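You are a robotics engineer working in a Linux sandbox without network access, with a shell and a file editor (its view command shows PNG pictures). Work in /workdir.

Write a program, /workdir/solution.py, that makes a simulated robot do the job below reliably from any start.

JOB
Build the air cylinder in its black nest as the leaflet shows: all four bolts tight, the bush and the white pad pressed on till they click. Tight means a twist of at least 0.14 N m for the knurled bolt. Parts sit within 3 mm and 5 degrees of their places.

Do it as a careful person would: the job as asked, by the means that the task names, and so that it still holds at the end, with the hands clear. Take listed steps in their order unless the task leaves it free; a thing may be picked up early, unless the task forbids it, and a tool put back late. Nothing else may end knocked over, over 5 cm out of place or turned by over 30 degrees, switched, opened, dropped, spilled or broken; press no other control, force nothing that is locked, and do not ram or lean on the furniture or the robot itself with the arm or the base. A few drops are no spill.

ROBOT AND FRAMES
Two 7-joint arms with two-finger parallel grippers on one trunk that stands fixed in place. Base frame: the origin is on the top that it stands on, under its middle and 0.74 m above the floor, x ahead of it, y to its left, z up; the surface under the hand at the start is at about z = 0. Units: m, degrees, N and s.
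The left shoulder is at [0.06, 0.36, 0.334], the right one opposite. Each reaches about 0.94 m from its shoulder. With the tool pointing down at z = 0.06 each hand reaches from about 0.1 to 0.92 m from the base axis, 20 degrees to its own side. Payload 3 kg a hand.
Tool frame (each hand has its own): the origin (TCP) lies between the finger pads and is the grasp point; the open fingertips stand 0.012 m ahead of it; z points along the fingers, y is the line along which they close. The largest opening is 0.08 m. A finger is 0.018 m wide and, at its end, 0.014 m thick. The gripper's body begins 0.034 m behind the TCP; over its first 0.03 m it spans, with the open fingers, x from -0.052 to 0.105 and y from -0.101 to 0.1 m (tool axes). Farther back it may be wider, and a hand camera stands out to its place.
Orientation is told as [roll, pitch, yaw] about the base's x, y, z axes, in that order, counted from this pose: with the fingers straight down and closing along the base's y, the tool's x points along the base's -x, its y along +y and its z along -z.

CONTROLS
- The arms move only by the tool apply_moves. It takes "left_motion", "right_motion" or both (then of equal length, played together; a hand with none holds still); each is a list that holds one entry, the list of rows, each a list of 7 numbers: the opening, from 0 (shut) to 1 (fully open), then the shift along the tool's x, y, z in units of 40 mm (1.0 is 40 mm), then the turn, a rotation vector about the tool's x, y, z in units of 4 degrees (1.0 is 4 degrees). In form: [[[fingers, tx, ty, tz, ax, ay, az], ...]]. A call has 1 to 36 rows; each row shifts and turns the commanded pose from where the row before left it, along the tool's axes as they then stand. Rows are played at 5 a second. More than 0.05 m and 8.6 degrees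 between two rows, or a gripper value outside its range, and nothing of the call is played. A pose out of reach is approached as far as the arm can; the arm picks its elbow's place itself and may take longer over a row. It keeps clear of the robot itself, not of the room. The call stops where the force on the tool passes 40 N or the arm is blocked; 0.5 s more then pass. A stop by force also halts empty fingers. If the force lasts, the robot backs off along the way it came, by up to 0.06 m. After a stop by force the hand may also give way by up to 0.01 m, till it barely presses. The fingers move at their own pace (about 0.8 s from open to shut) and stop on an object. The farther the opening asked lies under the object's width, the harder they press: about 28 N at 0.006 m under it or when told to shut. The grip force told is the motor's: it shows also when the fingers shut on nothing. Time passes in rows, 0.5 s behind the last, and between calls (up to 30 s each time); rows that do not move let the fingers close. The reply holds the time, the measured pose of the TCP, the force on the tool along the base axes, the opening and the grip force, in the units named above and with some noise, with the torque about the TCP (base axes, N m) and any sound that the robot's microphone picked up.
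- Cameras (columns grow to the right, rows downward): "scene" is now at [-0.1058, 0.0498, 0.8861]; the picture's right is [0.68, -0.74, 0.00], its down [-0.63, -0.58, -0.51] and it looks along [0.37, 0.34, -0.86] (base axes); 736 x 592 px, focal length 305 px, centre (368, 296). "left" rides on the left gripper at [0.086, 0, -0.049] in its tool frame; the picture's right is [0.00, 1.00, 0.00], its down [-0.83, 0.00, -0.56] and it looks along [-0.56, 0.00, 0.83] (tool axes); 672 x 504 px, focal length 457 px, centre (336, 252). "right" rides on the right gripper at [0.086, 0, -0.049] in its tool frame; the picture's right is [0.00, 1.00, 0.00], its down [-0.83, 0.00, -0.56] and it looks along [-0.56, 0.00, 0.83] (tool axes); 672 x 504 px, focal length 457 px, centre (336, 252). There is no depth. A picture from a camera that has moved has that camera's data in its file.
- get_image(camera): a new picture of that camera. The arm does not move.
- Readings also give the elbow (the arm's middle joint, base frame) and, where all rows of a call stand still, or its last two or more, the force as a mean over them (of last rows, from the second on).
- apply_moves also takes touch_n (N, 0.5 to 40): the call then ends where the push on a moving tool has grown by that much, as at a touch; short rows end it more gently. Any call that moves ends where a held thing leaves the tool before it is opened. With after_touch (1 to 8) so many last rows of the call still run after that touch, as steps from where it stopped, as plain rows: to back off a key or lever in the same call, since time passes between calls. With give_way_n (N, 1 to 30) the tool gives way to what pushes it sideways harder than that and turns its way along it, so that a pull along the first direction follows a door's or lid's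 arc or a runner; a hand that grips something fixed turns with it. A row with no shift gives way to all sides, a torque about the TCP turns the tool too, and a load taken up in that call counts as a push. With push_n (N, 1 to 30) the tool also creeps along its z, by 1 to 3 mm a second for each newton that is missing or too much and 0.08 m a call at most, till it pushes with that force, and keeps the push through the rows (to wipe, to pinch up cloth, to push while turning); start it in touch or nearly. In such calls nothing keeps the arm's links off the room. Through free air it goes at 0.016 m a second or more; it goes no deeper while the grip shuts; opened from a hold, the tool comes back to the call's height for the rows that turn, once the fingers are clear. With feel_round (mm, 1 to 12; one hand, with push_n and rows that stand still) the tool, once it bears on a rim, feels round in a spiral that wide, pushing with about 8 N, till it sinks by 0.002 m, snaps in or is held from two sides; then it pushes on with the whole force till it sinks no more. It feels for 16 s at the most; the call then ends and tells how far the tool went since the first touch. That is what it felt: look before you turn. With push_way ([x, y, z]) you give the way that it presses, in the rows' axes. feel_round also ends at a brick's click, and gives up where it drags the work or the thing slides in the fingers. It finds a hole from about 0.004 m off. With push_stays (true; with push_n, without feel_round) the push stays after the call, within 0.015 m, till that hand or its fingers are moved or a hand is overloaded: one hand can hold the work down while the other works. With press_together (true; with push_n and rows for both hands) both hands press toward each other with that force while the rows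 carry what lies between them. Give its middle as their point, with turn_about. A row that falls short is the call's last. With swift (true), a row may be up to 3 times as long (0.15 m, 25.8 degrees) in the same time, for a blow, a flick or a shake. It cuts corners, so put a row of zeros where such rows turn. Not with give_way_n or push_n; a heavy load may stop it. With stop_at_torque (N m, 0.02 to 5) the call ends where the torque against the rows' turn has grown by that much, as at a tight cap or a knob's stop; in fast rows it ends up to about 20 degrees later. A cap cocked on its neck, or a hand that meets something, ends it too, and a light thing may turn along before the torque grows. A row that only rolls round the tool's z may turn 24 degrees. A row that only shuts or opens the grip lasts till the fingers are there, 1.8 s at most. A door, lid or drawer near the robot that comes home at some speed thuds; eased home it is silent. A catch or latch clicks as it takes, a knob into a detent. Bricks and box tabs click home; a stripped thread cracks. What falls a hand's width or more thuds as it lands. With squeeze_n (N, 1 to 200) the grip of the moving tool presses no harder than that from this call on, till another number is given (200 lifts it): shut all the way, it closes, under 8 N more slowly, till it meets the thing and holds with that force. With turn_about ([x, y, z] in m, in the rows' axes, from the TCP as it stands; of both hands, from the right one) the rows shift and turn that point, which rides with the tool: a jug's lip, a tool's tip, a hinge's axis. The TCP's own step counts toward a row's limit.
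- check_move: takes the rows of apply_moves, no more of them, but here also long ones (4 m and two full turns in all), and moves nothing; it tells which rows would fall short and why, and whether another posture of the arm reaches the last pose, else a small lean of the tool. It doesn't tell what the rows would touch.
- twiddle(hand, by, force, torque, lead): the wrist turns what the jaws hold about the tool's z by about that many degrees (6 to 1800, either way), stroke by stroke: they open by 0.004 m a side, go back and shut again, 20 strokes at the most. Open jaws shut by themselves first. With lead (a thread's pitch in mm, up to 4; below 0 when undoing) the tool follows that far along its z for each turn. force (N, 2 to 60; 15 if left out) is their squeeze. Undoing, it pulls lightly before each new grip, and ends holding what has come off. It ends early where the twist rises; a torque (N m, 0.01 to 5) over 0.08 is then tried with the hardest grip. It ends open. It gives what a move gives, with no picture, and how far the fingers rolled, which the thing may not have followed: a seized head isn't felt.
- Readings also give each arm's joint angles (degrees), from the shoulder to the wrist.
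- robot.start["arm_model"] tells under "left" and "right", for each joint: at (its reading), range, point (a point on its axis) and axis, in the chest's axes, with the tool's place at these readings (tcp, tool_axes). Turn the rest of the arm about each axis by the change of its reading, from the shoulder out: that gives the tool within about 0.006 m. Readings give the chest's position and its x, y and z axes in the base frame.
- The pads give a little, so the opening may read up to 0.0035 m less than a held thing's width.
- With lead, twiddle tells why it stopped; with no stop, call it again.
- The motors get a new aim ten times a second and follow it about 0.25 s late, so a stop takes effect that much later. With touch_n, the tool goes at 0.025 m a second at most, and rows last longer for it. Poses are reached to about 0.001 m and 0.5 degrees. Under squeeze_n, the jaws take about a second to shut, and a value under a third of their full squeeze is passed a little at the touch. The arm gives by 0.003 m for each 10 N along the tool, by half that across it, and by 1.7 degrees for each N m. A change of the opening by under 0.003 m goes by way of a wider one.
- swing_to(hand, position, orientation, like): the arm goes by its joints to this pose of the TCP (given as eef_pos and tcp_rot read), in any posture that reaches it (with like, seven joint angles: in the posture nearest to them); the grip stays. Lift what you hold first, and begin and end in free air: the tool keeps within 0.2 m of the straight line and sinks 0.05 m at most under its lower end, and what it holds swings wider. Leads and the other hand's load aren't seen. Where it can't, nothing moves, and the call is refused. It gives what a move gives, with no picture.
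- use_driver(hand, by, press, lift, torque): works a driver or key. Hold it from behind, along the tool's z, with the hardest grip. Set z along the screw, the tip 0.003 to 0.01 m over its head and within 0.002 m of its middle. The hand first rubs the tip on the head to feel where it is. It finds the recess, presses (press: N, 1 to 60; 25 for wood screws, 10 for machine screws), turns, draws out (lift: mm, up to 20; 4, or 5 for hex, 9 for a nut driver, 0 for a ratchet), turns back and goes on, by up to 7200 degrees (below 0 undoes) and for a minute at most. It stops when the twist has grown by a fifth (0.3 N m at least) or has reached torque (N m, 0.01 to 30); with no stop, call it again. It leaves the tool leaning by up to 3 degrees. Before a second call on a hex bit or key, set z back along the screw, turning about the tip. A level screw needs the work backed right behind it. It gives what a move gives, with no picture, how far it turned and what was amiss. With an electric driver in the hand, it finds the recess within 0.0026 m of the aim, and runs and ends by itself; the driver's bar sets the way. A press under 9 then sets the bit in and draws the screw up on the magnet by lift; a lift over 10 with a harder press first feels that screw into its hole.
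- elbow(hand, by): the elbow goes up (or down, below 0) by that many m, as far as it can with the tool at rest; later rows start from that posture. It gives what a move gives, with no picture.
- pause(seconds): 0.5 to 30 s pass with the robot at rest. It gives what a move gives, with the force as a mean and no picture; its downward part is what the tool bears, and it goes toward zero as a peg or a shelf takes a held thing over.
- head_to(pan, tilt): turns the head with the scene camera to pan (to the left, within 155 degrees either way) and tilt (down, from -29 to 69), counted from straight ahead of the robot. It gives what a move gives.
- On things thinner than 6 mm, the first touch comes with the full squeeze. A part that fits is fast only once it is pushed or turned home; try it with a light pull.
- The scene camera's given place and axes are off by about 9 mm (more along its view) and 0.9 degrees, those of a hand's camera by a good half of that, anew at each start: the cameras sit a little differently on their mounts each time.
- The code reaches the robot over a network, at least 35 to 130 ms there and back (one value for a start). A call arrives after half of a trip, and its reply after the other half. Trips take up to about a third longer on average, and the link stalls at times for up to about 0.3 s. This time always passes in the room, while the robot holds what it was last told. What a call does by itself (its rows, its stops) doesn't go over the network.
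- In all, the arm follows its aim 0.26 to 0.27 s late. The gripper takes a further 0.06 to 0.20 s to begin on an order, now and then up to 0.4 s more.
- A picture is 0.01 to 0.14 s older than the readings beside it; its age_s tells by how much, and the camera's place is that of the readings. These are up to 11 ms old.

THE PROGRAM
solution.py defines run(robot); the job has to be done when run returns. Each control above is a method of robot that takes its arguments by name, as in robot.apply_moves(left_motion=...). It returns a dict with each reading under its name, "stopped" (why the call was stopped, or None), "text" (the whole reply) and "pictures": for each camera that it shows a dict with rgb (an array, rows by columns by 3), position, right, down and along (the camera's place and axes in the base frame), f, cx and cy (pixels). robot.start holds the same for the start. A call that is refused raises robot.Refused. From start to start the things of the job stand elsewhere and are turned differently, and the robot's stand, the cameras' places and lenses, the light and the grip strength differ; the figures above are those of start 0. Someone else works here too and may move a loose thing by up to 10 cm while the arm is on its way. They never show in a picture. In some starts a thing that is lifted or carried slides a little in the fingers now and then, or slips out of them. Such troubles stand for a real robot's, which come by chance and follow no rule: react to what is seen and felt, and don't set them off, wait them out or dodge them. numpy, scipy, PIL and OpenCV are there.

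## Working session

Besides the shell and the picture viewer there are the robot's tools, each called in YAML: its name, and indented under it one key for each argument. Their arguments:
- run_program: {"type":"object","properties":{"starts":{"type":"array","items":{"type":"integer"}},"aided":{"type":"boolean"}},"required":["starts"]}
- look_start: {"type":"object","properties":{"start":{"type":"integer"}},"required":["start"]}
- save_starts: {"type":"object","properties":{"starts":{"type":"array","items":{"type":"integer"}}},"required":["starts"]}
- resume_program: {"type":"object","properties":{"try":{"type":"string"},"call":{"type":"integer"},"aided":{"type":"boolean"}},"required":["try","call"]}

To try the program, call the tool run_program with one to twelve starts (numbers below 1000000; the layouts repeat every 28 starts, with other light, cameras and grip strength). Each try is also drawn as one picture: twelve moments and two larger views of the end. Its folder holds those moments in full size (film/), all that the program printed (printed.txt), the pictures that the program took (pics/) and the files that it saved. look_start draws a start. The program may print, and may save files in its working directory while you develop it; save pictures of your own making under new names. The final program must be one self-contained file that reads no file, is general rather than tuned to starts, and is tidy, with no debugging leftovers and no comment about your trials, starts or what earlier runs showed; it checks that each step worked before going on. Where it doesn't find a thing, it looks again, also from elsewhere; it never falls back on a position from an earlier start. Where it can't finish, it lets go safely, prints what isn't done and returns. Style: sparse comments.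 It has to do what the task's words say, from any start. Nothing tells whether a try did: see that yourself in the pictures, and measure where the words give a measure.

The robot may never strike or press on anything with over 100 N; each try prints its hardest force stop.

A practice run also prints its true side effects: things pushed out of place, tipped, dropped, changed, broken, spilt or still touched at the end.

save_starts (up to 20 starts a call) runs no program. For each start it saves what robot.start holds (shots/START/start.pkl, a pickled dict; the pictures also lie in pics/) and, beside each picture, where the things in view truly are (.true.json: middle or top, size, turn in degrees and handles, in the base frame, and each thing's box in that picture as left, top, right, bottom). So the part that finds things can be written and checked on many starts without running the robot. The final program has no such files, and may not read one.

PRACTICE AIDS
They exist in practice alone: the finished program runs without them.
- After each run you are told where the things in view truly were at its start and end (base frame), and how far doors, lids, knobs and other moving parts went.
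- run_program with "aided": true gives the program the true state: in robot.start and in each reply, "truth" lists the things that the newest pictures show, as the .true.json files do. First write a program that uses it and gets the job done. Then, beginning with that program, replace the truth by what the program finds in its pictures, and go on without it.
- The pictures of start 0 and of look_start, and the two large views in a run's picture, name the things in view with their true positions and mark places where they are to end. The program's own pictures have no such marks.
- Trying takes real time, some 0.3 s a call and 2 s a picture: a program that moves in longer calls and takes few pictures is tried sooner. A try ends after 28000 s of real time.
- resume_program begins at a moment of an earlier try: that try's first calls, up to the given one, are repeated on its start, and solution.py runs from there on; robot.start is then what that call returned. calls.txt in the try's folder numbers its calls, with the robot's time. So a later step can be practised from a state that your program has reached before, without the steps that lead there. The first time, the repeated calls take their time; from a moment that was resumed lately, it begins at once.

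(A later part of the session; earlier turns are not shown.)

View /tmp/a.png

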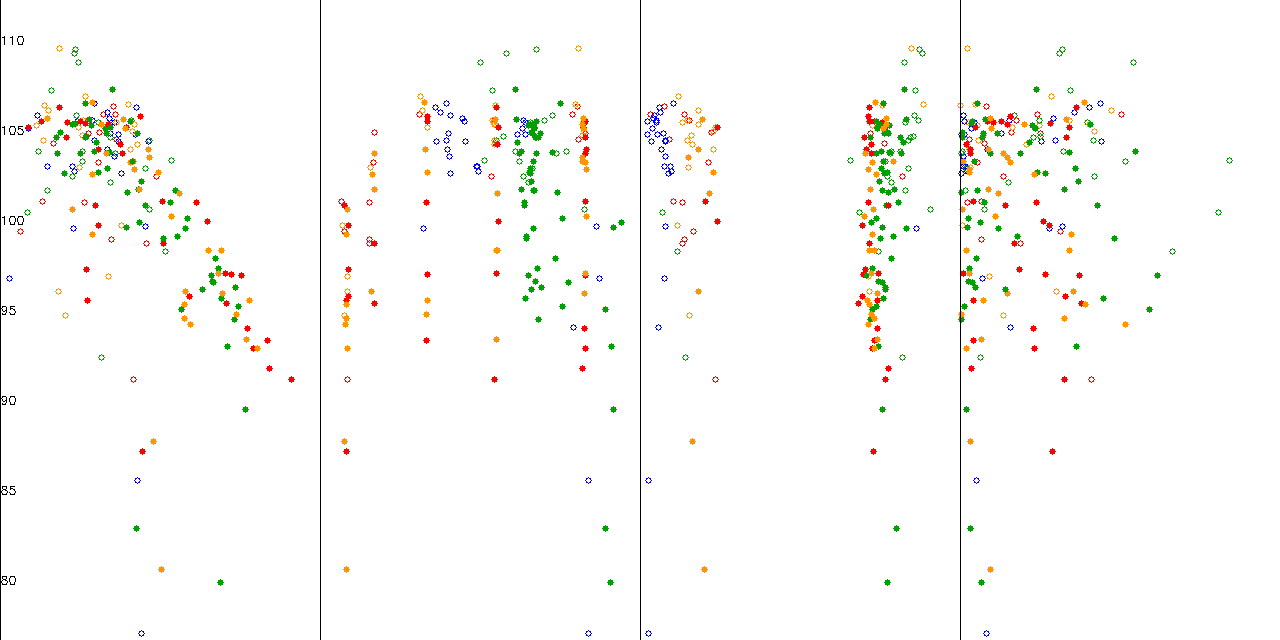

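```bash
cd /workdir; wc -l src/*.py; cat src/00_head.py src/10_kin.py src/20_room.py; nproc; free -g
```

```text
   70 src/00_head.py
  117 src/10_kin.py
  129 src/20_room.py
  217 src/30_shapes.py
  255 src/40_view.py
  130 src/50_find.py
  290 src/60_plan.py
  144 src/70_arm.py
  571 src/80_job.py
 1923 total
"""Builds the air cylinder in its nest, in the leaflet's order.

Lengths are in metres and angles in degrees, in the robot's base frame unless said otherwise.
"""
import itertools
from contextlib import suppress
from dataclasses import dataclass, replace
from functools import cache, cached_property, partial

import cv2
import numpy as np
from scipy import ndimage
from scipy.spatial.transform import Rotation

MM = 0.001
UP = np.array([0.0, 0.0, 1.0])
HANDS = ("left", "right")


class Trouble(Exception):
    """A step did not work."""


class Dropped(Trouble):
    """The hand has lost its part."""


def vec(*values):
    return np.hstack(values).astype(float)


def norm(v, axis=-1):
    return np.linalg.norm(v, axis=axis)


def unit(v):
    return v / np.maximum(norm(v)[..., None], 1e-12)


def wrap(angle, period=360.0):
    return (angle + period / 2) % period - period / 2


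def rz(angle):
    a = np.radians(angle)
    c, s, o = np.cos(a), np.sin(a), np.zeros_like(a)
    return np.stack([c, -s, o, s, c, o, o, o, o + 1], -1).reshape(np.shape(a) + (3, 3))


def ry(angle):
    a = np.radians(angle)
    c, s, o = np.cos(a), np.sin(a), np.zeros_like(a)
    return np.stack([c, o, s, o, o + 1, o, -s, o, c], -1).reshape(np.shape(a) + (3, 3))


def turned(rotvec):
    return Rotation.from_rotvec(rotvec, degrees=True).as_matrix()


def turn_of(R):
    return Rotation.from_matrix(R).as_rotvec(degrees=True)


DOWN = np.diag([-1.0, 1.0, -1.0])


def tool_axes(yaw, pitch=0.0):
    return rz(yaw) @ ry(pitch) @ DOWN


# ---------------------------------------------------------------- the arms' geometry
# The left arm is the mirror image of the right one.

SIDE = {"left": vec(1, -1, 1), "right": vec(1, 1, 1)}
SENSE = {"left": vec(-1, 1, -1, 1, -1, 1, -1), "right": np.ones(7)}
SHOULDER = vec(0.06, -0.36, 0.334)
UPPER_ARM, FOREARM, WRIST = vec(0.0825, 0, 0.316), vec(-0.0825, 0, 0.384), vec(-0.088, 0, 0.207)
Q_MIN, Q_MAX = vec(-164, -99, -164, 6, -164, -33, -209), vec(164, 99, 164, 174, 164, 179, 119)
CAMERA_AT, CAMERA_AXES = vec(0.086, 0, -0.049), ry(-34.09) @ rz(90.0)
TIP = 0.012
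FULL_OPENING = 0.08

# Balls that cover the links: link, centre and radius in mm.
LINK_BALLS = np.array([
    [0, 0, 0, -300, 80], [0, -70, 0, -300, 85], [0, 0, 0, -235, 68],
    [1, 0, 0, -180, 60], [1, 0, -5, -130, 60], [1, 0, -45, -70, 58], [1, 0, -30, 0, 60], [1, 0, -75, 0, 58],
    [2, 0, 75, 0, 58], [2, 0, 30, 0, 60], [2, 0, 45, 70, 58], [2, 0, 5, 130, 60], [2, 0, 0, 190, 60],
    [3, -70, 10, -75, 57], [3, -35, 45, -35, 53], [3, 0, 20, 0, 56], [3, 0, 60, 0, 55],
    [4, 0, -20, 0, 56], [4, 0, -60, 0, 55], [4, -35, -45, 35, 53], [4, -70, -10, 75, 57], [4, -82, 0, 120, 60],
    [5, 0, 0, -220, 58], [5, 0, 40, -180, 48], [5, 0, 75, -140, 32], [5, 0, 88, -100, 32], [5, 0, 92, -60, 36],
    [5, 0, 82, 0, 51], [5, 0, 40, 0, 52],
    [6, 0, 0, 0, 52], [6, -45, 0, 0, 48], [6, -88, 0, -38, 48], [6, -88, 0, 15, 48], [6, -88, 0, 70, 48],
], float)
BALL_LINK, BALL_AT, BALL_R = LINK_BALLS[:, 0].astype(int), LINK_BALLS[:, 1:4] * MM, LINK_BALLS[:, 4] * MM

# Balls that cover the gripper's body and its camera, in the tool frame.
PALM = MM * np.array(
    [[0, y, -66, 32] for y in np.linspace(-72, 72, 7)] + [[0, y, -92, 32] for y in np.linspace(-70, 70, 5)]
    + [[0, -60, -125, 30], [-27, 0, -60, 26], [60, 0, -105, 18], [85, 0, -88, 18], [92, 0, -62, 27]])


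def link_frames(hand, q):
    """Origins and axes of links 0 to 6 and of the tool, for one posture or many."""
    t = np.moveaxis(np.asarray(q, float) * SENSE[hand], -1, 0)
    axes = [rz(0 * t[0])]
    for turn, angle in zip((rz, ry, rz, ry, rz, ry, rz), t):
        axes.append(axes[-1] @ turn(angle))
    shoulder = axes[0] @ (SHOULDER * SIDE[hand])
    elbow = shoulder + axes[3] @ UPPER_ARM
    wrist = elbow + axes[4] @ FOREARM
    origins = [shoulder] * 3 + [elbow] * 2 + [wrist] * 2 + [wrist + axes[6] @ WRIST]
    return np.stack(origins, -2), np.stack(axes, -3)


def tool_pose(hand, q):
    origins, axes = link_frames(hand, q)
    return origins[..., 7, :], axes[..., 7, :, :]


def arm_balls(hand, q):
    """Centres of the link balls followed by the palm balls."""
    origins, axes = link_frames(hand, q)
    link = np.r_[BALL_LINK, [7] * len(PALM)]
    local = np.vstack([BALL_AT, PALM[:, :3]]) * SIDE[hand]
    return origins[..., link, :] + np.einsum("...kij,kj->...ki", axes[..., link, :, :], local)


ARM_R = np.r_[BALL_R, PALM[:, 3]]


@cache
def hand_balls(hand, opening):
    """A finer cover of the gripper in the tool frame: palm, its lower face, camera and fingers."""
    face = [[x, y, -39, 5] for x in np.linspace(-20, 20, 5) for y in np.linspace(-97, 97, 19)]
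    face += [[x, y, z, 5] for x, z in ((-34, -39), (-47, -39), (-47, -58)) for y in (-15, 0, 15)]
    camera = [[x, y, -42 - 0.67 * (102 - x), 5] for x in (70, 81, 92, 102) for y in (-17, -6, 6, 17)]
    fingers = [[x, side * (opening / MM / 2 + y), z, 3]
               for side in (1, -1) for x in (-6.5, 0, 6.5)
               for z, thick in ((9, 14), (2, 16), (-6, 19), (-14, 23), (-22, 26), (-30, 27))
               for y in (3, thick - 3)]
    return np.vstack([PALM * vec(SIDE[hand], 1), MM * np.array(face + camera + fingers)])


def postures(hand, p, R, step=2.0):
    """All postures that put the tool at a pose, sampled over the last joint."""
    last = np.arange(Q_MIN[6], Q_MAX[6], step)
    t7, branch = np.tile(last * SENSE[hand][6], 2), np.repeat([1, -1], len(last))
    R6 = R @ rz(-t7)
    reach = p - R6 @ WRIST - SHOULDER * SIDE[hand]
    a, b = norm(UPPER_ARM), norm(FOREARM)
    with np.errstate(invalid="ignore"):
        t4 = np.degrees(np.arccos((norm(reach) ** 2 - a * a - b * b) / (2 * a * b))
                        + np.arctan2(UPPER_ARM[0], UPPER_ARM[2]) - np.arctan2(FOREARM[0], FOREARM[2]))
        v4, v6 = ry(-t4) @ UPPER_ARM + FOREARM, np.einsum("nji,nj->ni", R6, reach)
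        t6 = np.degrees(branch * np.arccos(v4[:, 2] / np.hypot(v6[:, 0], v6[:, 2]))
                        - np.arctan2(v6[:, 0], v6[:, 2]))
        t6 = wrap(t6 - 90) + 90
        v5 = np.einsum("nij,nj->ni", ry(t6), v6)
        t5 = wrap(np.degrees(np.arctan2(v4[:, 1], v4[:, 0]) - np.arctan2(v5[:, 1], v5[:, 0])))
    R3 = R6 @ ry(-t6) @ rz(-t5) @ ry(-t4)
    found = []
    for s in (1, -1):
        t1, t3 = np.arctan2(s * R3[:, 1, 2], s * R3[:, 0, 2]), np.arctan2(s * R3[:, 2, 1], -s * R3[:, 2, 0])
        t2 = s * np.arccos(np.clip(R3[:, 2, 2], -1, 1))
        found.append(np.stack([*np.degrees([t1, t2, t3]), t4, t5, t6, t7], 1) * SENSE[hand])
    q = np.concatenate(found)
    return q[joint_room(q) >= 0]


def joint_room(q):
    return np.minimum(q - Q_MIN, Q_MAX - q).min(-1)


def jacobian(hand, q):
    origins, axes = link_frames(hand, q)
    spin = np.stack([axes[..., k + 1, :, 2 - k % 2] for k in range(7)], -2) * SENSE[hand][:, None]
    shift = np.cross(spin, origins[..., 7:, :] - origins[..., 1:, :])
    return np.swapaxes(np.concatenate([shift, spin], -1), -1, -2)


def own_gap(balls):
    """Least gap between the parts of one arm that can meet."""
    link = np.r_[BALL_LINK, [7] * len(PALM)]
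    i, j = np.nonzero((link[:, None] <= 2) & (link >= 5) | (link[:, None] == 5) & (link == 7))
    return (norm(balls[..., i, :] - balls[..., j, :]) - ARM_R[i] - ARM_R[j]).min(-1)


# ---------------------------------------------------------------- obstacles and paths

ARM_GAP = 0.012
OWN_GAP = 0.02
WALL_TRIM = 0.05
LEAFLET_WIDTH, LEAFLET_DEPTH, LEAFLET_HEIGHT, LEAFLET_LEAN = 0.42, 0.19, 0.27, 0.575
MAST = np.array([[-0.03 - 0.09 * z, 0.02 * z, z, 0.09 if z > 0.7 else 0.06] for z in np.linspace(0, 0.95, 16)])
FIELD_FROM, FIELD_TO, VOXEL = vec(-0.1, -0.8, 0), vec(0.8, 1.0, 0.5), 0.01
PARKED = vec(0, -50, 0, 100, 0, 110, 0)


def block(xy, top, half=(0, 0), radius=0.0, yaw=0.0):
    """An upright obstacle whose outline is a rectangle grown by a radius."""
    return vec(xy[:2], yaw, half, radius, top)


ARM_FEET = [block(SHOULDER * SIDE[hand] - vec(0.04, 0, 0), 0.1, (0.045, 0.01), 0.085) for hand in HANDS]


def block_gaps(blocks, points):
    """Distances from points to each block, along a new last axis."""
    x, y, yaw, hx, hy, radius, top = np.reshape(blocks, (-1, 7)).T
    dx, dy = points[..., 0, None] - x, points[..., 1, None] - y
    c, s = np.cos(np.radians(yaw)), np.sin(np.radians(yaw))
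    u, v = np.abs(dx * c + dy * s) - hx, np.abs(dy * c - dx * s) - hy
    aside = np.hypot(np.maximum(u, 0), np.maximum(v, 0)) + np.minimum(np.maximum(u, v), 0) - radius
    above = points[..., 2, None] - top
    return np.hypot(np.maximum(aside, 0), np.maximum(above, 0)) + np.minimum(np.maximum(aside, above), 0)


@dataclass
class Room:
    """What an arm has to keep clear of. Clutter is a field of distances to all that has no model."""
    left_wall: float
    front_wall: float
    leaflets: tuple = ()
    blocks: tuple = ()
    balls: tuple = tuple(MAST)
    clutter: np.ndarray = None

    def gap(self, centres, radii):
        x, y, z = np.moveaxis(centres, -1, 0)
        trim = WALL_TRIM * np.clip(-x / 0.05, 0, 1)
        gap = np.minimum(self.left_wall - trim - y, self.front_wall - x)
        for leaflet in self.leaflets:
            u, v, _ = np.moveaxis(leaflet.local(centres), -1, 0)
            face = (z * LEAFLET_LEAN - u - 4 * MM) / np.hypot(LEAFLET_LEAN, 1)
            gap = np.minimum(gap, np.maximum(np.maximum(face, np.abs(v) - LEAFLET_WIDTH / 2), z - LEAFLET_HEIGHT))
        flat = centres.reshape(-1, 3)
        low, high = flat.min(0) - 0.15, flat.max(0) + 0.15
        balls = np.reshape(self.balls, (-1, 4))
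        balls = balls[((balls[:, :3] + balls[:, 3:] > low) & (balls[:, :3] - balls[:, 3:] < high)).all(1)]
        if len(balls):
            square = (centres ** 2).sum(-1)[..., None] - 2 * centres @ balls[:, :3].T + (balls[:, :3] ** 2).sum(1)
            gap = np.minimum(gap, (np.sqrt(np.abs(square)) - balls[:, 3]).min(-1))
        if len(self.blocks):
            near = z - radii < np.reshape(self.blocks, (-1, 7))[:, 6].max() + 0.05
            gap[near] = np.minimum(gap[near], block_gaps(self.blocks, centres[near]).min(-1))
        if self.clutter is not None:
            cells = np.moveaxis((centres - FIELD_FROM) / VOXEL, -1, 0)
            gap = np.minimum(gap, ndimage.map_coordinates(self.clutter, cells, order=1, mode="nearest"))
        return (gap - radii).min(-1)

    def spare(self, hand, q):
        """Room that the arm's links have beyond the least allowed; negative where they lack it."""
        balls = arm_balls(hand, q)
        moving = np.nonzero(BALL_LINK >= 2)[0]
        centres, radii = balls[..., moving, :], BALL_R[moving]
        outside = np.minimum(self.gap(centres, radii), (centres[..., 2] - radii).min(-1))
        return np.minimum(outside - ARM_GAP, own_gap(balls) - OWN_GAP)


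def placed(balls, p, R):
    """Centres of tool-frame balls for one tool pose or many."""
    return p[..., None, :] + balls[:, :3] @ np.swapaxes(R, -1, -2)


def between(a, b, step):
    return np.linspace(a, b, int(np.abs(b - a).max() / step) + 2)


def find_path(hand, start, goal, spare, tries):
    """Postures from start to goal whose straight connections are clear: by one short detour, else by RRT-Connect."""
    ends = np.array([start, goal])
    lack = np.minimum(spare(ends), 0) - 0.001

    def clear_part(a, b):
        q = between(a, b, 2.0)
        excused = (lack * np.clip(1.5 - np.abs(q[:, None] - ends).max(-1) / 16, 0, 1)).min(1)
        bad = np.nonzero(spare(q) < excused)[0]
        return q if not len(bad) else q[:bad[0]]

    def joined(a, b):
        q = clear_part(a, b)
        return len(q) > 0 and np.allclose(q[-1], b)

    def grow(tree, target):
        branch = min(tree, key=lambda nodes: norm(nodes[-1] - target))
        q = clear_part(branch[-1], target)
        if len(q) < 2:
            return None
        tree.append(branch + [q[-1] if np.allclose(q[-1], target) else q[len(q) * 3 // 4]])
        return tree[-1]

    if joined(start, goal):
        return [goal]
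    random = np.random.default_rng(0)
    detours = np.linspace(start, goal, 600) + random.normal(0, random.uniform(3, 30, (600, 1)), (600, 7))
    detours = detours[(joint_room(detours) > 3) & (spare(detours) > 0)]
    lengths = norm(detours - start) + norm(detours - goal) + 200 * tool_pose(hand, detours)[0][:, 2]
    for detour in detours[np.argsort(lengths)[:80]]:
        if joined(start, detour) and joined(detour, goal):
            return [detour, goal]
    trees = [[[start]], [[goal]]]
    for k in range(tries):
        around = start + (goal - start) * random.uniform()
        target = np.clip(around + random.normal(0, 10 + 3 * np.sqrt(k), 7), Q_MIN + 3, Q_MAX - 3)
        first = grow(trees[k % 2], target)
        second = first and grow(trees[1 - k % 2], first[-1])
        if second and np.allclose(first[-1], second[-1]):
            nodes = (first + second[-2::-1])[::-1 if k % 2 else 1]
            path, at = [], 0
            while at < len(nodes) - 1:
                at = next(j for j in range(len(nodes) - 1, at, -1) if j == at + 1 or joined(nodes[at], nodes[j]))
                path.append(nodes[at])
            return path
    return None


2
               total        used        free      shared  buff/cache   available
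Mem:               3           0           3           0           0           3
Swap:              0           0           0
```

```bash
cd /workdir; cat src/30_shapes.py src/40_view.py
```

```text
# ---------------------------------------------------------------- the things' shapes

CORNERS = np.array([[1, 1], [-1, -1], [1, -1], [-1, 1]])
BOLT_HOLES = 21.5 * CORNERS


@dataclass
class Solid:
    """A rectangle grown by a radius that changes with the height; a cylinder if the rectangle is a point."""
    radii: np.ndarray
    heights: np.ndarray
    at: np.ndarray
    half: np.ndarray

    def holds(self, points, skin):
        off = np.abs(points[..., :2] - self.at) - self.half
        aside = norm(np.maximum(off, 0)) + np.minimum(off.max(-1), 0)
        z = points[..., 2]
        return ((aside < np.interp(z, self.heights, self.radii) + skin)
                & (z > self.heights[0] - skin) & (z < self.heights[-1] + skin))

    def rims(self):
        """Points of the level edges, each followed by the edge's direction."""
        found = []
        for r, z in zip(self.radii, self.heights):
            if not self.half.any():
                for a in np.linspace(0, 2 * np.pi, 4 * int(4 + r / MM / 2), endpoint=False):
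                    found.append(vec(self.at + r * vec(np.cos(a), np.sin(a)), z, -np.sin(a), np.cos(a), 0))
                continue
            for out, side in itertools.product(np.eye(2), (1, -1)):
                along = out[::-1]
                for s in np.linspace(-0.9, 0.9, int(self.half @ along / MM / 2) + 2):
                    offset = side * out * (self.half + r) + s * along * self.half
                    found.append(vec(self.at + offset, z, along, 0))
        return found

    def flanks(self, eye):
        """The same for the upright edges, or for a round solid's outlines as seen from a point."""
        found = []
        to_eye = eye[:2] - self.at
        for k in np.nonzero((np.diff(self.heights) > 3 * MM) & (np.diff(self.radii) == 0))[0]:
            r, low, high = self.radii[k], *self.heights[k:k + 2]
            if self.half.any():
                feet = [corner * (self.half + r * out) for corner in CORNERS for out in np.eye(2) if r]
            else:
                angles = np.arctan2(to_eye[1], to_eye[0]) + vec(1, -1) * np.arccos(min(r / norm(to_eye), 1))
                feet = [r * vec(np.cos(a), np.sin(a)) for a in angles if norm(to_eye) > 1.5 * r]
            for z in np.linspace(low, high, int(np.sqrt((high - low) / MM) * 2) + 3)[1:-1]:
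                found += [(*(self.at + foot), z, 0, 0, 1) for foot in feet]
        return found


def solid(*profile, at=(0, 0), half=(0, 0)):
    """From (radius, height) pairs, going up, in mm."""
    return Solid(*np.transpose(profile) * MM, vec(at) * MM, vec(half) * MM)


class Shape:
    def __init__(self, bodies, hollows=(), rims=None):
        self.bodies, self.hollows = bodies, hollows
        self.height = max(s.heights[-1] for s in bodies)
        self.radius = max(norm(np.abs(s.at) + s.half) + s.radii.max() for s in bodies)
        self.is_square = bool(bodies[0].half.any())
        self.rims = np.array(rims or [row for s in (*bodies, *hollows) for row in s.rims()])

    def holds(self, points):
        inside = np.any([s.holds(points, -0.03 * MM) for s in self.bodies], 0)
        for s in self.hollows:
            inside[inside] = ~s.holds(points[inside], 0.03 * MM)
        return inside


SHAPES = {
    "nest": Shape([solid((0, 0), (0, 7.7), half=(47.8, 57.7)),
                   *[solid((0, 8), (0, 18), at=at, half=half) for at, half in (
                       ((34.2, 0), (2.8, 29)), ((0, 34.2), (29, 2.8)), ((0, -34.2), (29, 2.8)),
                       ((-33.4, 20), (2, 9)), ((-33.4, -20), (2, 9)))]]),
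    "rear head": Shape([solid((2, 0), (2, 24), half=(27, 27)), solid((0, 7), (0, 17), at=(-36.5, 0), half=(7.5, 5))],
                       [solid((13.3, 14.2), (13.3, 17.2), (14.1, 18), (19.3, 18), (19.3, 22.5), (20.8, 24)),
                        *[solid((3.1, 4), (3.1, 21.7), (5.4, 24), at=at) for at in BOLT_HOLES]]),
    "cushion ring": Shape([solid((12.1, 0), (13, 0.9), (13, 8.7), (12, 9.7))], [solid((4.95, 0), (4.95, 9.7))]),
    "barrel": Shape([solid((18.4, 0), (19, 0.6), (19, 69.4), (18.4, 70))],
                    [solid((17, 0), (16, 1), (16, 69), (17, 70))]),
    "piston": Shape([solid((13.6, 0), (15.5, 1.9), (15.5, 5.5), (15.5, 8.7), (15.5, 13.5), (5, 13.6), (5, 110.6),
                           (3.6, 112))]),
    "magnet ring": Shape([solid((13.3, 0), (13.9, 0.6), (13.9, 8.7), (13.4, 9.2))],
                         [solid((6.45, 0), (5.45, 1), (5.45, 8.2), (6.45, 9.2))]),
    "spring": Shape([solid((11, 2), (11, 38))]),
    "front head": Shape([solid((2, 0), (2, 22), half=(27, 27))],
                        [solid((20.8, 0), (19.3, 1.5), (19.3, 6), (9.2, 6), (8.2, 7), (8.2, 21), (9.2, 22)),
                         *[solid((3.3, 0), (3.3, 20.9), (4.45, 22), at=at) for at in BOLT_HOLES]]),
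    "bush": Shape([solid((6.8, 0), (8, 1.2), (8, 12.8), (12, 12.8), (12, 20.8), (11.6, 21.2))],
                  [solid((5.35, 0), (5.35, 20.8), (5.75, 21.2))]),
    "bolt": Shape([solid((2.2, 0), (2.9, 0.8), (2.9, 22), (2.9, 94), (5.75, 94), (5.75, 107), (8.85, 107.2),
                         (8.85, 121.1), (8, 122))]),
    "wiper ring": Shape([solid((9.5, 0), (10, 0.5), (10, 8.5), (9.5, 9))], [solid((6, 0), (6, 9))]),
    "pad": Shape([solid((10.4, 0), (11, 0.6), (11, 18.5), (8.5, 21))], [solid((6.2, 0), (5.2, 1), (5.2, 12))]),
    "bolt block": Shape([solid((0, 0), (0, 55), half=(85, 18))]),
    "leaflet": Shape([solid((0, 0), (0, 4), at=(4, 0), half=(4, LEAFLET_WIDTH / MM / 2))]),
    "pads": Shape([solid((0, 0), (0, 1))], rims=[
        *[vec(MM * vec(9, side * 49.4, z), 0, 0, 1) for side in (1, -1) for z in np.linspace(2, 8, 8)],
        *[vec(MM * vec(9, side * y, 9.75), 0, 1, 0) for side in (1, -1) for y in np.linspace(44, 52, 8)]]),
}


@dataclass(eq=False)
class Thing:
    """A shape at a place: the middle of its foot, and its axes."""
    kind: str
    at: np.ndarray
    axes: np.ndarray

    @property
    def shape(self):
        return SHAPES[self.kind]

    @property
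    def axis(self):
        return self.axes[:, 2]

    @property
    def middle(self):
        return self.at + self.axis * self.shape.height / 2

    @property
    def top(self):
        return self.at + self.axis * self.shape.height

    @property
    def yaw(self):
        return np.degrees(np.arctan2(-self.axes[0, 1], self.axes[1, 1]))

    @property
    def tilt(self):
        return round(np.degrees(np.arctan2(norm(self.axis[:2]), self.axis[2])), 3)

    @property
    def floor(self):
        return self.at[2] + (self.shape.rims[:, :3] @ self.axes[2]).min()

    @property
    def is_low(self):
        return self.shape.height < 0.03

    @property
    def symmetry(self):
        """The least turn about the vertical that leaves it as it is; 0 if any does."""
        return 360 if abs(self.axis[2]) < 0.99 else {"front head": 90}.get(self.kind, 360 * self.shape.is_square)

    @property
    def size(self):
        return np.hypot(self.shape.radius, self.shape.height / 2)

    def local(self, points):
        return (points - self.at) @ self.axes

    def shifted(self, shift):
        return replace(self, at=self.at + shift)

    def moved(self, twist):
        """Shifted, and turned about its middle by a rotation vector."""
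        turn = turned(twist[3:])
        return Thing(self.kind, self.middle + twist[:3] + turn @ (self.at - self.middle), turn @ self.axes)

    def blocks(self):
        if self.tilt > 8:
            top = max(self.at[2], self.top[2]) + self.shape.radius * norm(self.axis[:2])
            return [block(self.middle, top, (norm((self.middle - self.at)[:2]), 0), self.shape.radius, self.yaw)]
        return [block(self.at + self.axes @ vec(s.at, z), self.at[2] + z, s.half, r, self.yaw)
                for s in self.shape.bodies for k, (r, z) in enumerate(zip(s.radii, s.heights))
                if (s.radii[k + 1:] < r).all()]

    def balls(self):
        """Balls that cover it."""
        body = self.shape.bodies[0]
        if self.shape.is_square:
            points, radii = self.shape.rims[::3, :3], 5 * MM
        else:
            heights = np.linspace(0, self.shape.height, int(self.shape.height / 0.012) + 2)
            rings = np.interp(heights, body.heights, body.radii)[:, None, None] * rz(np.arange(0, 360, 45))[:, 0]
            points, radii = (rings + heights[:, None, None] * UP).reshape(-1, 3), 2 * MM
        return np.c_[self.at + points @ self.axes.T, np.full(len(points), radii)]

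    def carried(self, at, axes):
        """From a tool's frame into the base frame."""
        return Thing(self.kind, at + axes @ self.at, axes @ self.axes)

    def in_tool(self, at, axes):
        return Thing(self.kind, (self.at - at) @ axes, axes.T @ self.axes)

    def edges(self, eye):
        rows = np.vstack([self.shape.rims, *[row for s in self.shape.bodies for row in s.flanks(self.local(eye))]])
        return self.at + rows[:, :3] @ self.axes.T, rows[:, 3:] @ self.axes.T

    def hides(self, points, eye):
        ray, to_middle = unit(eye - points), self.middle - points
        nearest = (to_middle * ray).sum(-1)
        chord = np.sqrt(np.maximum(self.size ** 2 - (to_middle ** 2).sum(-1) + nearest ** 2, 0))
        first, last = np.maximum(nearest - chord, 0), nearest + chord
        hit = last > first
        if not hit.any():
            return hit
        along = first[hit, None] + (last - first)[hit, None] * np.linspace(0.02, 1, 48) ** 1.6
        hit[hit] = self.shape.holds(self.local(points[hit, None] + along[..., None] * ray[hit, None])).any(-1)
        return hit


def standing(kind, xy, yaw=0.0, z=0.0):
    return Thing(kind, vec(xy[:2], z), rz(yaw))


def resting(kind, xy, yaw, tilt, floor=0.0):
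    """Tipped over toward that yaw, with its middle over a place."""
    thing = Thing(kind, np.zeros(3), rz(yaw) @ ry(tilt))
    return replace(thing, at=vec(xy[:2] - thing.middle[:2], floor - thing.floor))


# ---------------------------------------------------------------- pictures

LENS_DOUBT = vec(4 * MM, 4 * MM, 7 * MM, 0.4, 0.4, 0.4)
FINGER = MM * np.array([[x, y, z] for x in (-11, 11) for y, z in ((-2, 13), (15, 13), (-2, -22), (29, -22))])
WOOD_TINT = vec(0.25, -0.44, 4.5)
COLOURS = {
    "wood": [((-0.1, 0.11), (-0.24, 0.17), (-1.3, 0.8)), ((0, 0.18), (-0.42, 0), (-1.4, -0.35))],
    "blue": ((-3, -0.55), (0.6, 3), (-3, 3)),
    "yellow": ((-0.15, 0.12), (-3, -0.55), (-1, 3)),
    "green": ((-3, -0.3), (-3, -0.04), (-1.6, 3)),
    "copper": ((0.05, 0.45), (-0.8, -0.2), (-1.6, 3)),
    "red": ((0.45, 3), (-0.1, 1), (-3, 3)),
    "light": ((-0.36, -0.13), (0.2, 0.6), (-0.45, 3)),
    "dark": ((-0.36, -0.09), (0.18, 0.65), (-4, -0.3)),
}


def grid(xs, ys, step, z=0.0):
    x, y = np.meshgrid(np.arange(*xs, step), np.arange(*ys, step), indexing="ij")
    return np.stack([x, y, np.full_like(x, z)], -1)


class View:
    """A hand camera's picture. Its lens, shared by all that camera's views, holds the mount's error:
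    a shift and a turn in the camera's axes."""

    def __init__(self, picture, lens, opening, balls):
        self.rgb = np.ascontiguousarray(picture["rgb"])
        self.tones = np.sqrt(np.float32(self.rgb) + 10)
        self.given_at = vec(picture["position"])
        self.given_axes = turned(turn_of(np.transpose([picture[k] for k in ("right", "down", "along")])))
        self.f, self.centre = picture["f"], vec(picture["cx"], picture["cy"]) - 0.5
        self.lens, self.opening, self.balls = lens, opening, balls
        self.tool = self.given_axes @ CAMERA_AXES.T
        self.tcp = self.given_at - self.tool @ CAMERA_AT

    @property
    def eye(self):
        return self.given_at + self.given_axes @ self.lens[:3]

    @property
    def axes(self):
        return self.given_axes @ turned(self.lens[3:])

    def project(self, points):
        seen = (points - self.eye) @ self.axes
        return seen[..., :2] / np.maximum(seen[..., 2:], MM) * self.f + self.centre

    def rays(self, pixels):
        axes = self.axes
        return unit((pixels - self.centre) / self.f @ axes[:, :2].T + axes[:, 2])

    def sample(self, image, pixels, smooth=cv2.INTER_LINEAR):
        rows = np.float32(pixels).reshape(len(pixels), -1, 2)
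        return cv2.remap(image, rows, None, smooth).reshape(pixels.shape[:-1] + image.shape[2:])

    def open_pixels(self, fingers=False):
        """Where the robot is not in the picture's way."""
        mask = np.zeros(self.rgb.shape[:2], np.uint8)
        mask[2:-2, 2:-2] = 1
        for side in () if fingers else (1, -1):
            corners = self.tcp + (FINGER + vec(0, self.opening / 2, 0)) * vec(1, side, 1) @ self.tool.T
            cv2.fillConvexPoly(mask, cv2.convexHull(np.int32(self.project(corners).round())), 0)
        eye, axes = self.eye, self.axes
        around = np.linspace(0, 2 * np.pi, 16)[:, None]
        for ball in self.balls[(self.balls[:, :3] - eye) @ axes[:, 2] > self.balls[:, 3]]:
            u = unit(np.cross(ball[:3] - eye, axes[:, 0]))
            v = unit(np.cross(ball[:3] - eye, u))
            outline = self.project(ball[:3] + ball[3] * (u * np.cos(around) + v * np.sin(around)))
            cv2.fillConvexPoly(mask, np.int32(np.clip(outline, -3e4, 3e4)), 0)
        return mask

    def shows(self, points):
        return self.sample(self.open_pixels(), self.project(points), cv2.INTER_NEAREST) > 0

    @cached_property
    def tints(self):
        """Logarithms of red over green, blue over green and green, counted from the table's wood."""
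        spots = grid((0.1, 0.42), (-0.55, 0.55), 0.005).reshape(-1, 3)
        logs = np.log(cv2.GaussianBlur(np.float32(self.rgb), (0, 0), 0.7) + 8)
        tints = logs[..., [0, 2, 1]] - logs[..., 1:2] * np.float32([1, 1, 0])
        seen = self.sample(tints, self.project(spots))[self.shows(spots)]
        seen = np.vstack([seen, tints[::40, ::40].reshape(-1, 3)])
        return tints - np.float32(np.median([WOOD_TINT, *seen[norm((seen - WOOD_TINT)[:, :2]) < 0.2]], 0))

    def colour(self, name):
        """How well each pixel has that colour, from 0 to 1."""
        shares = []
        for low, high in np.float32(COLOURS[name]).reshape(-1, 3, 2).swapaxes(1, 2):
            inside = np.minimum(self.tints - low, high - self.tints) / np.float32([0.05, 0.1, 0.3])
            shares.append(np.minimum(np.minimum(inside[..., 0], inside[..., 1]), inside[..., 2]))
        return np.clip(np.max(shares, 0) + 0.5, 0, 1)

    @cached_property
    def coils(self):
        """The spring as a filled outline."""
        green = self.colour("green")
        count, labels = cv2.connectedComponents(cv2.dilate(np.uint8(green > 0.5), np.ones((5, 5))))
        filled = np.zeros(self.rgb.shape, np.float32)
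        for k in range(1, count):
            cv2.fillConvexPoly(filled, cv2.convexHull(np.argwhere((labels == k) & (green > 0.5))[:, ::-1]), (3, 3, 3))
        return cv2.GaussianBlur(filled, (0, 0), 1)

    @cached_property
    def features(self):
        grey = np.uint8(255 * (cv2.cvtColor(self.rgb, cv2.COLOR_RGB2GRAY) / 255) ** 0.7)
        mask = cv2.erode(self.open_pixels(), np.ones((15, 15)))
        points, looks = cv2.SIFT_create(1200, enable_precise_upscale=True).detectAndCompute(grey, mask)
        return np.array([point.pt for point in points]), looks


# ---------------------------------------------------------------- fitting shapes to edges

PROBE = 0.5


class Edges:
    """The visible edge points of a thing in a view, with the picture's contrast across each of them."""

    def __init__(self, thing, view, others=(), reach=0.0):
        eye = view.eye
        points, directions = thing.edges(eye)
        mask = view.open_pixels(fingers=thing.kind == "pads")
        keep = view.sample(mask, view.project(points), cv2.INTER_NEAREST) > 0
        for other in {thing, *others}:
            keep[keep] = ~other.hides(points[keep], eye)
        self.thing, self.view, self.points = thing, view, points[keep]
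        self.pixels = view.project(self.points)
        along = unit(view.project(self.points + 0.1 * MM * directions[keep]) - self.pixels)
        self.across = along[:, ::-1] * (1, -1)
        self.count = int(reach * view.f / norm(thing.middle - eye) / PROBE) + 8
        self.contrast = np.zeros((len(self.points), 2 * self.count + 1))
        if len(self.points):
            steps = np.arange(-self.count, self.count + 1)[:, None] * PROBE
            line = self.pixels[:, None] + steps * self.across[:, None]
            image = view.coils if thing.kind == "spring" else view.tones
            colour = np.mean([view.sample(image, line + k * along[:, None]) for k in (-1.2, 0, 1.2)], 0)
            slope = norm(ndimage.gaussian_filter1d(colour, 0.6 / PROBE, axis=1, order=1)) / PROBE
            shown = ndimage.minimum_filter1d(view.sample(mask, line, cv2.INTER_NEAREST), 5, axis=1)
            self.contrast = shown * slope / (slope + 1.0)

    def slopes(self, twists):
        """How far each point goes across its edge, in pixels, under each twist of the thing."""
        arms = self.points - self.thing.middle
        shifts = twists[:, None, :3] + np.cross(np.radians(twists[:, None, 3:]), arms)
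        return ((self.view.project(self.points + 0.01 * shifts) - self.pixels) * self.across).sum(-1).T / 0.01

    def support(self, offsets):
        """Summed contrast for each column of offsets."""
        index = np.clip(np.round(offsets / PROBE).astype(int) + self.count, 0, 2 * self.count)
        return np.take_along_axis(self.contrast, index, 1).sum(0)

    def nearest(self, offsets, width):
        """The offset of the edge that the picture shows near each given one, and its weight."""
        left, here, right = self.contrast[:, :-2], self.contrast[:, 1:-1], self.contrast[:, 2:]
        bend = np.minimum(left - 2 * here + right, -1e-9)
        places = (np.arange(1 - self.count, self.count) + (left - right) / bend / 2) * PROBE
        weight = (here > left) * (here >= right) * here ** 2 / (1 + ((places - offsets[:, None]) / width) ** 2) ** 2
        best = np.arange(len(weight)), weight.argmax(1)
        return places[best], weight[best]


def twists(shifts=(), turns=()):
    return np.array([vec(shift, 0, 0, 0) for shift in shifts] + [vec(0, 0, 0, turn) for turn in turns])


def level(shift, turn=0.0):
    """The ways in which a standing thing may be off."""
    return twists(shift * np.eye(3)[:2], [turn * UP] * bool(turn))


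def fit(thing, views, doubts, others=(), searched=3):
    """The thing where its edges match the pictures best, and their mean contrast there.

    Doubts are twists that span how far it may be off; the first few are searched through."""
    spans = norm(doubts[:, :3]) + np.radians(norm(doubts[:, 3:])) * thing.size
    seen = [Edges(thing, view, others, norm(spans)) for view in views]
    seen = [edges for edges in seen if len(edges.points) > 8]
    if not seen:
        return thing, 0.0
    slopes = [edges.slopes(doubts) for edges in seen]
    pixels = np.percentile(np.abs(np.vstack(slopes)), 90, axis=0)[:searched]
    counts = np.ceil(pixels / max(0.7, (np.prod(2 * pixels + 1) / 15000) ** (1 / len(pixels)))).astype(int)
    axes = [np.linspace(-1, 1, 2 * n + 1) for n in counts] + [[0.0]] * (len(doubts) - len(counts))
    trials = np.reshape(np.meshgrid(*axes), (len(doubts), -1))
    x = trials[:, np.argmax(sum(edges.support(J @ trials) for edges, J in zip(seen, slopes)))]
    for _ in range(2):
        guess = thing.moved(x @ doubts)
        seen = [Edges(guess, edges.view, others, 0) for edges in seen]
        slopes = [edges.slopes(doubts) for edges in seen]
        J, step = np.vstack(slopes), np.zeros(len(x))
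        for width in (2.0, 1.5, 1.2, 1.0, 1.0):
            found, weight = np.hstack([edges.nearest(part @ step, width) for edges, part in zip(seen, slopes)])
            step = np.linalg.solve(J.T * weight @ J + np.eye(len(x)), J.T * weight @ found - x)
        x = x + step
    return thing.moved(x @ doubts), float(np.sqrt(weight).sum() / max(len(weight), 1))


# ---------------------------------------------------------------- calibrating the hand cameras

PAD_DOUBT = MM * np.array([[5], [6], [1.5]])


def pads_in(view):
    """The open pads' tips and their borders on the fingers."""
    return Thing("pads", view.tcp, view.tool)


def matched_pixels(a, b):
    if min(len(a.features[0]), len(b.features[0])) < 2:
        return np.zeros((2, 0, 2))
    pairs = [(m.queryIdx, m.trainIdx) for m, second in cv2.BFMatcher().knnMatch(a.features[1], b.features[1], k=2)
             if m.distance < 0.75 * second.distance]
    i, j = np.reshape(pairs, (-1, 2)).astype(int).T
    return np.array([a.features[0][i], b.features[0][j]])


def ray_misses(a, b, pixels):
    base, first, second = unit(b.eye - a.eye), a.rays(pixels[0]), b.rays(pixels[1])
    across = np.cross(base, first), np.cross(base, second)
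    return (across[0] * second).sum(1) / np.hypot(norm(across[0]), norm(across[1])) * a.f


def adjust(lenses, pairs, scales, marks=()):
    """One round of robust least squares on the lenses."""
    found = [edges.nearest(np.zeros(len(edges.points)), 2.0)[0] for edges in marks]

    def errors(x):
        for lens, values in zip(lenses, x.reshape(-1, 6)):
            lens[:] = values * LENS_DOUBT
        return np.hstack([ray_misses(*pair) for pair in pairs] + [
            ((edges.view.project(edges.points) - edges.pixels) * edges.across).sum(1) - offsets
            for edges, offsets in zip(marks, found)])

    x = (np.array(lenses) / LENS_DOUBT).ravel()
    error, step = errors(x), np.zeros(len(x))
    J = np.transpose([errors(x + change / 100) - error for change in np.eye(len(x))]) * 100
    for scale in np.repeat(scales, 6):
        weight = 8 * scale ** 2 / (scale ** 2 + (error + J @ step) ** 2) ** 2
        step = -np.linalg.solve(J.T * weight @ J + np.eye(len(x)), J.T * weight @ error + x)
    errors(x + step)


def calibrate(views, lenses):
    """Sets the lenses so that rays to shared features meet and the pads show where they are."""
    pairs = [(a, b, matched_pixels(a, b)) for a, b in itertools.combinations(views, 2) if norm(a.eye - b.eye) > 0.02]
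    adjust(lenses, pairs, (12, 6, 3, 1.5))
    for lens in lenses:
        lens[:3] += np.median([
            (view.tcp - fit(pads_in(view), [view], twists(PAD_DOUBT * view.given_axes.T))[0].at) @ view.given_axes
            for view in views if view.lens is lens], 0)
    for _ in range(2):
        adjust(lenses, pairs, (2, 1), [Edges(pads_in(view), view) for view in views])
```

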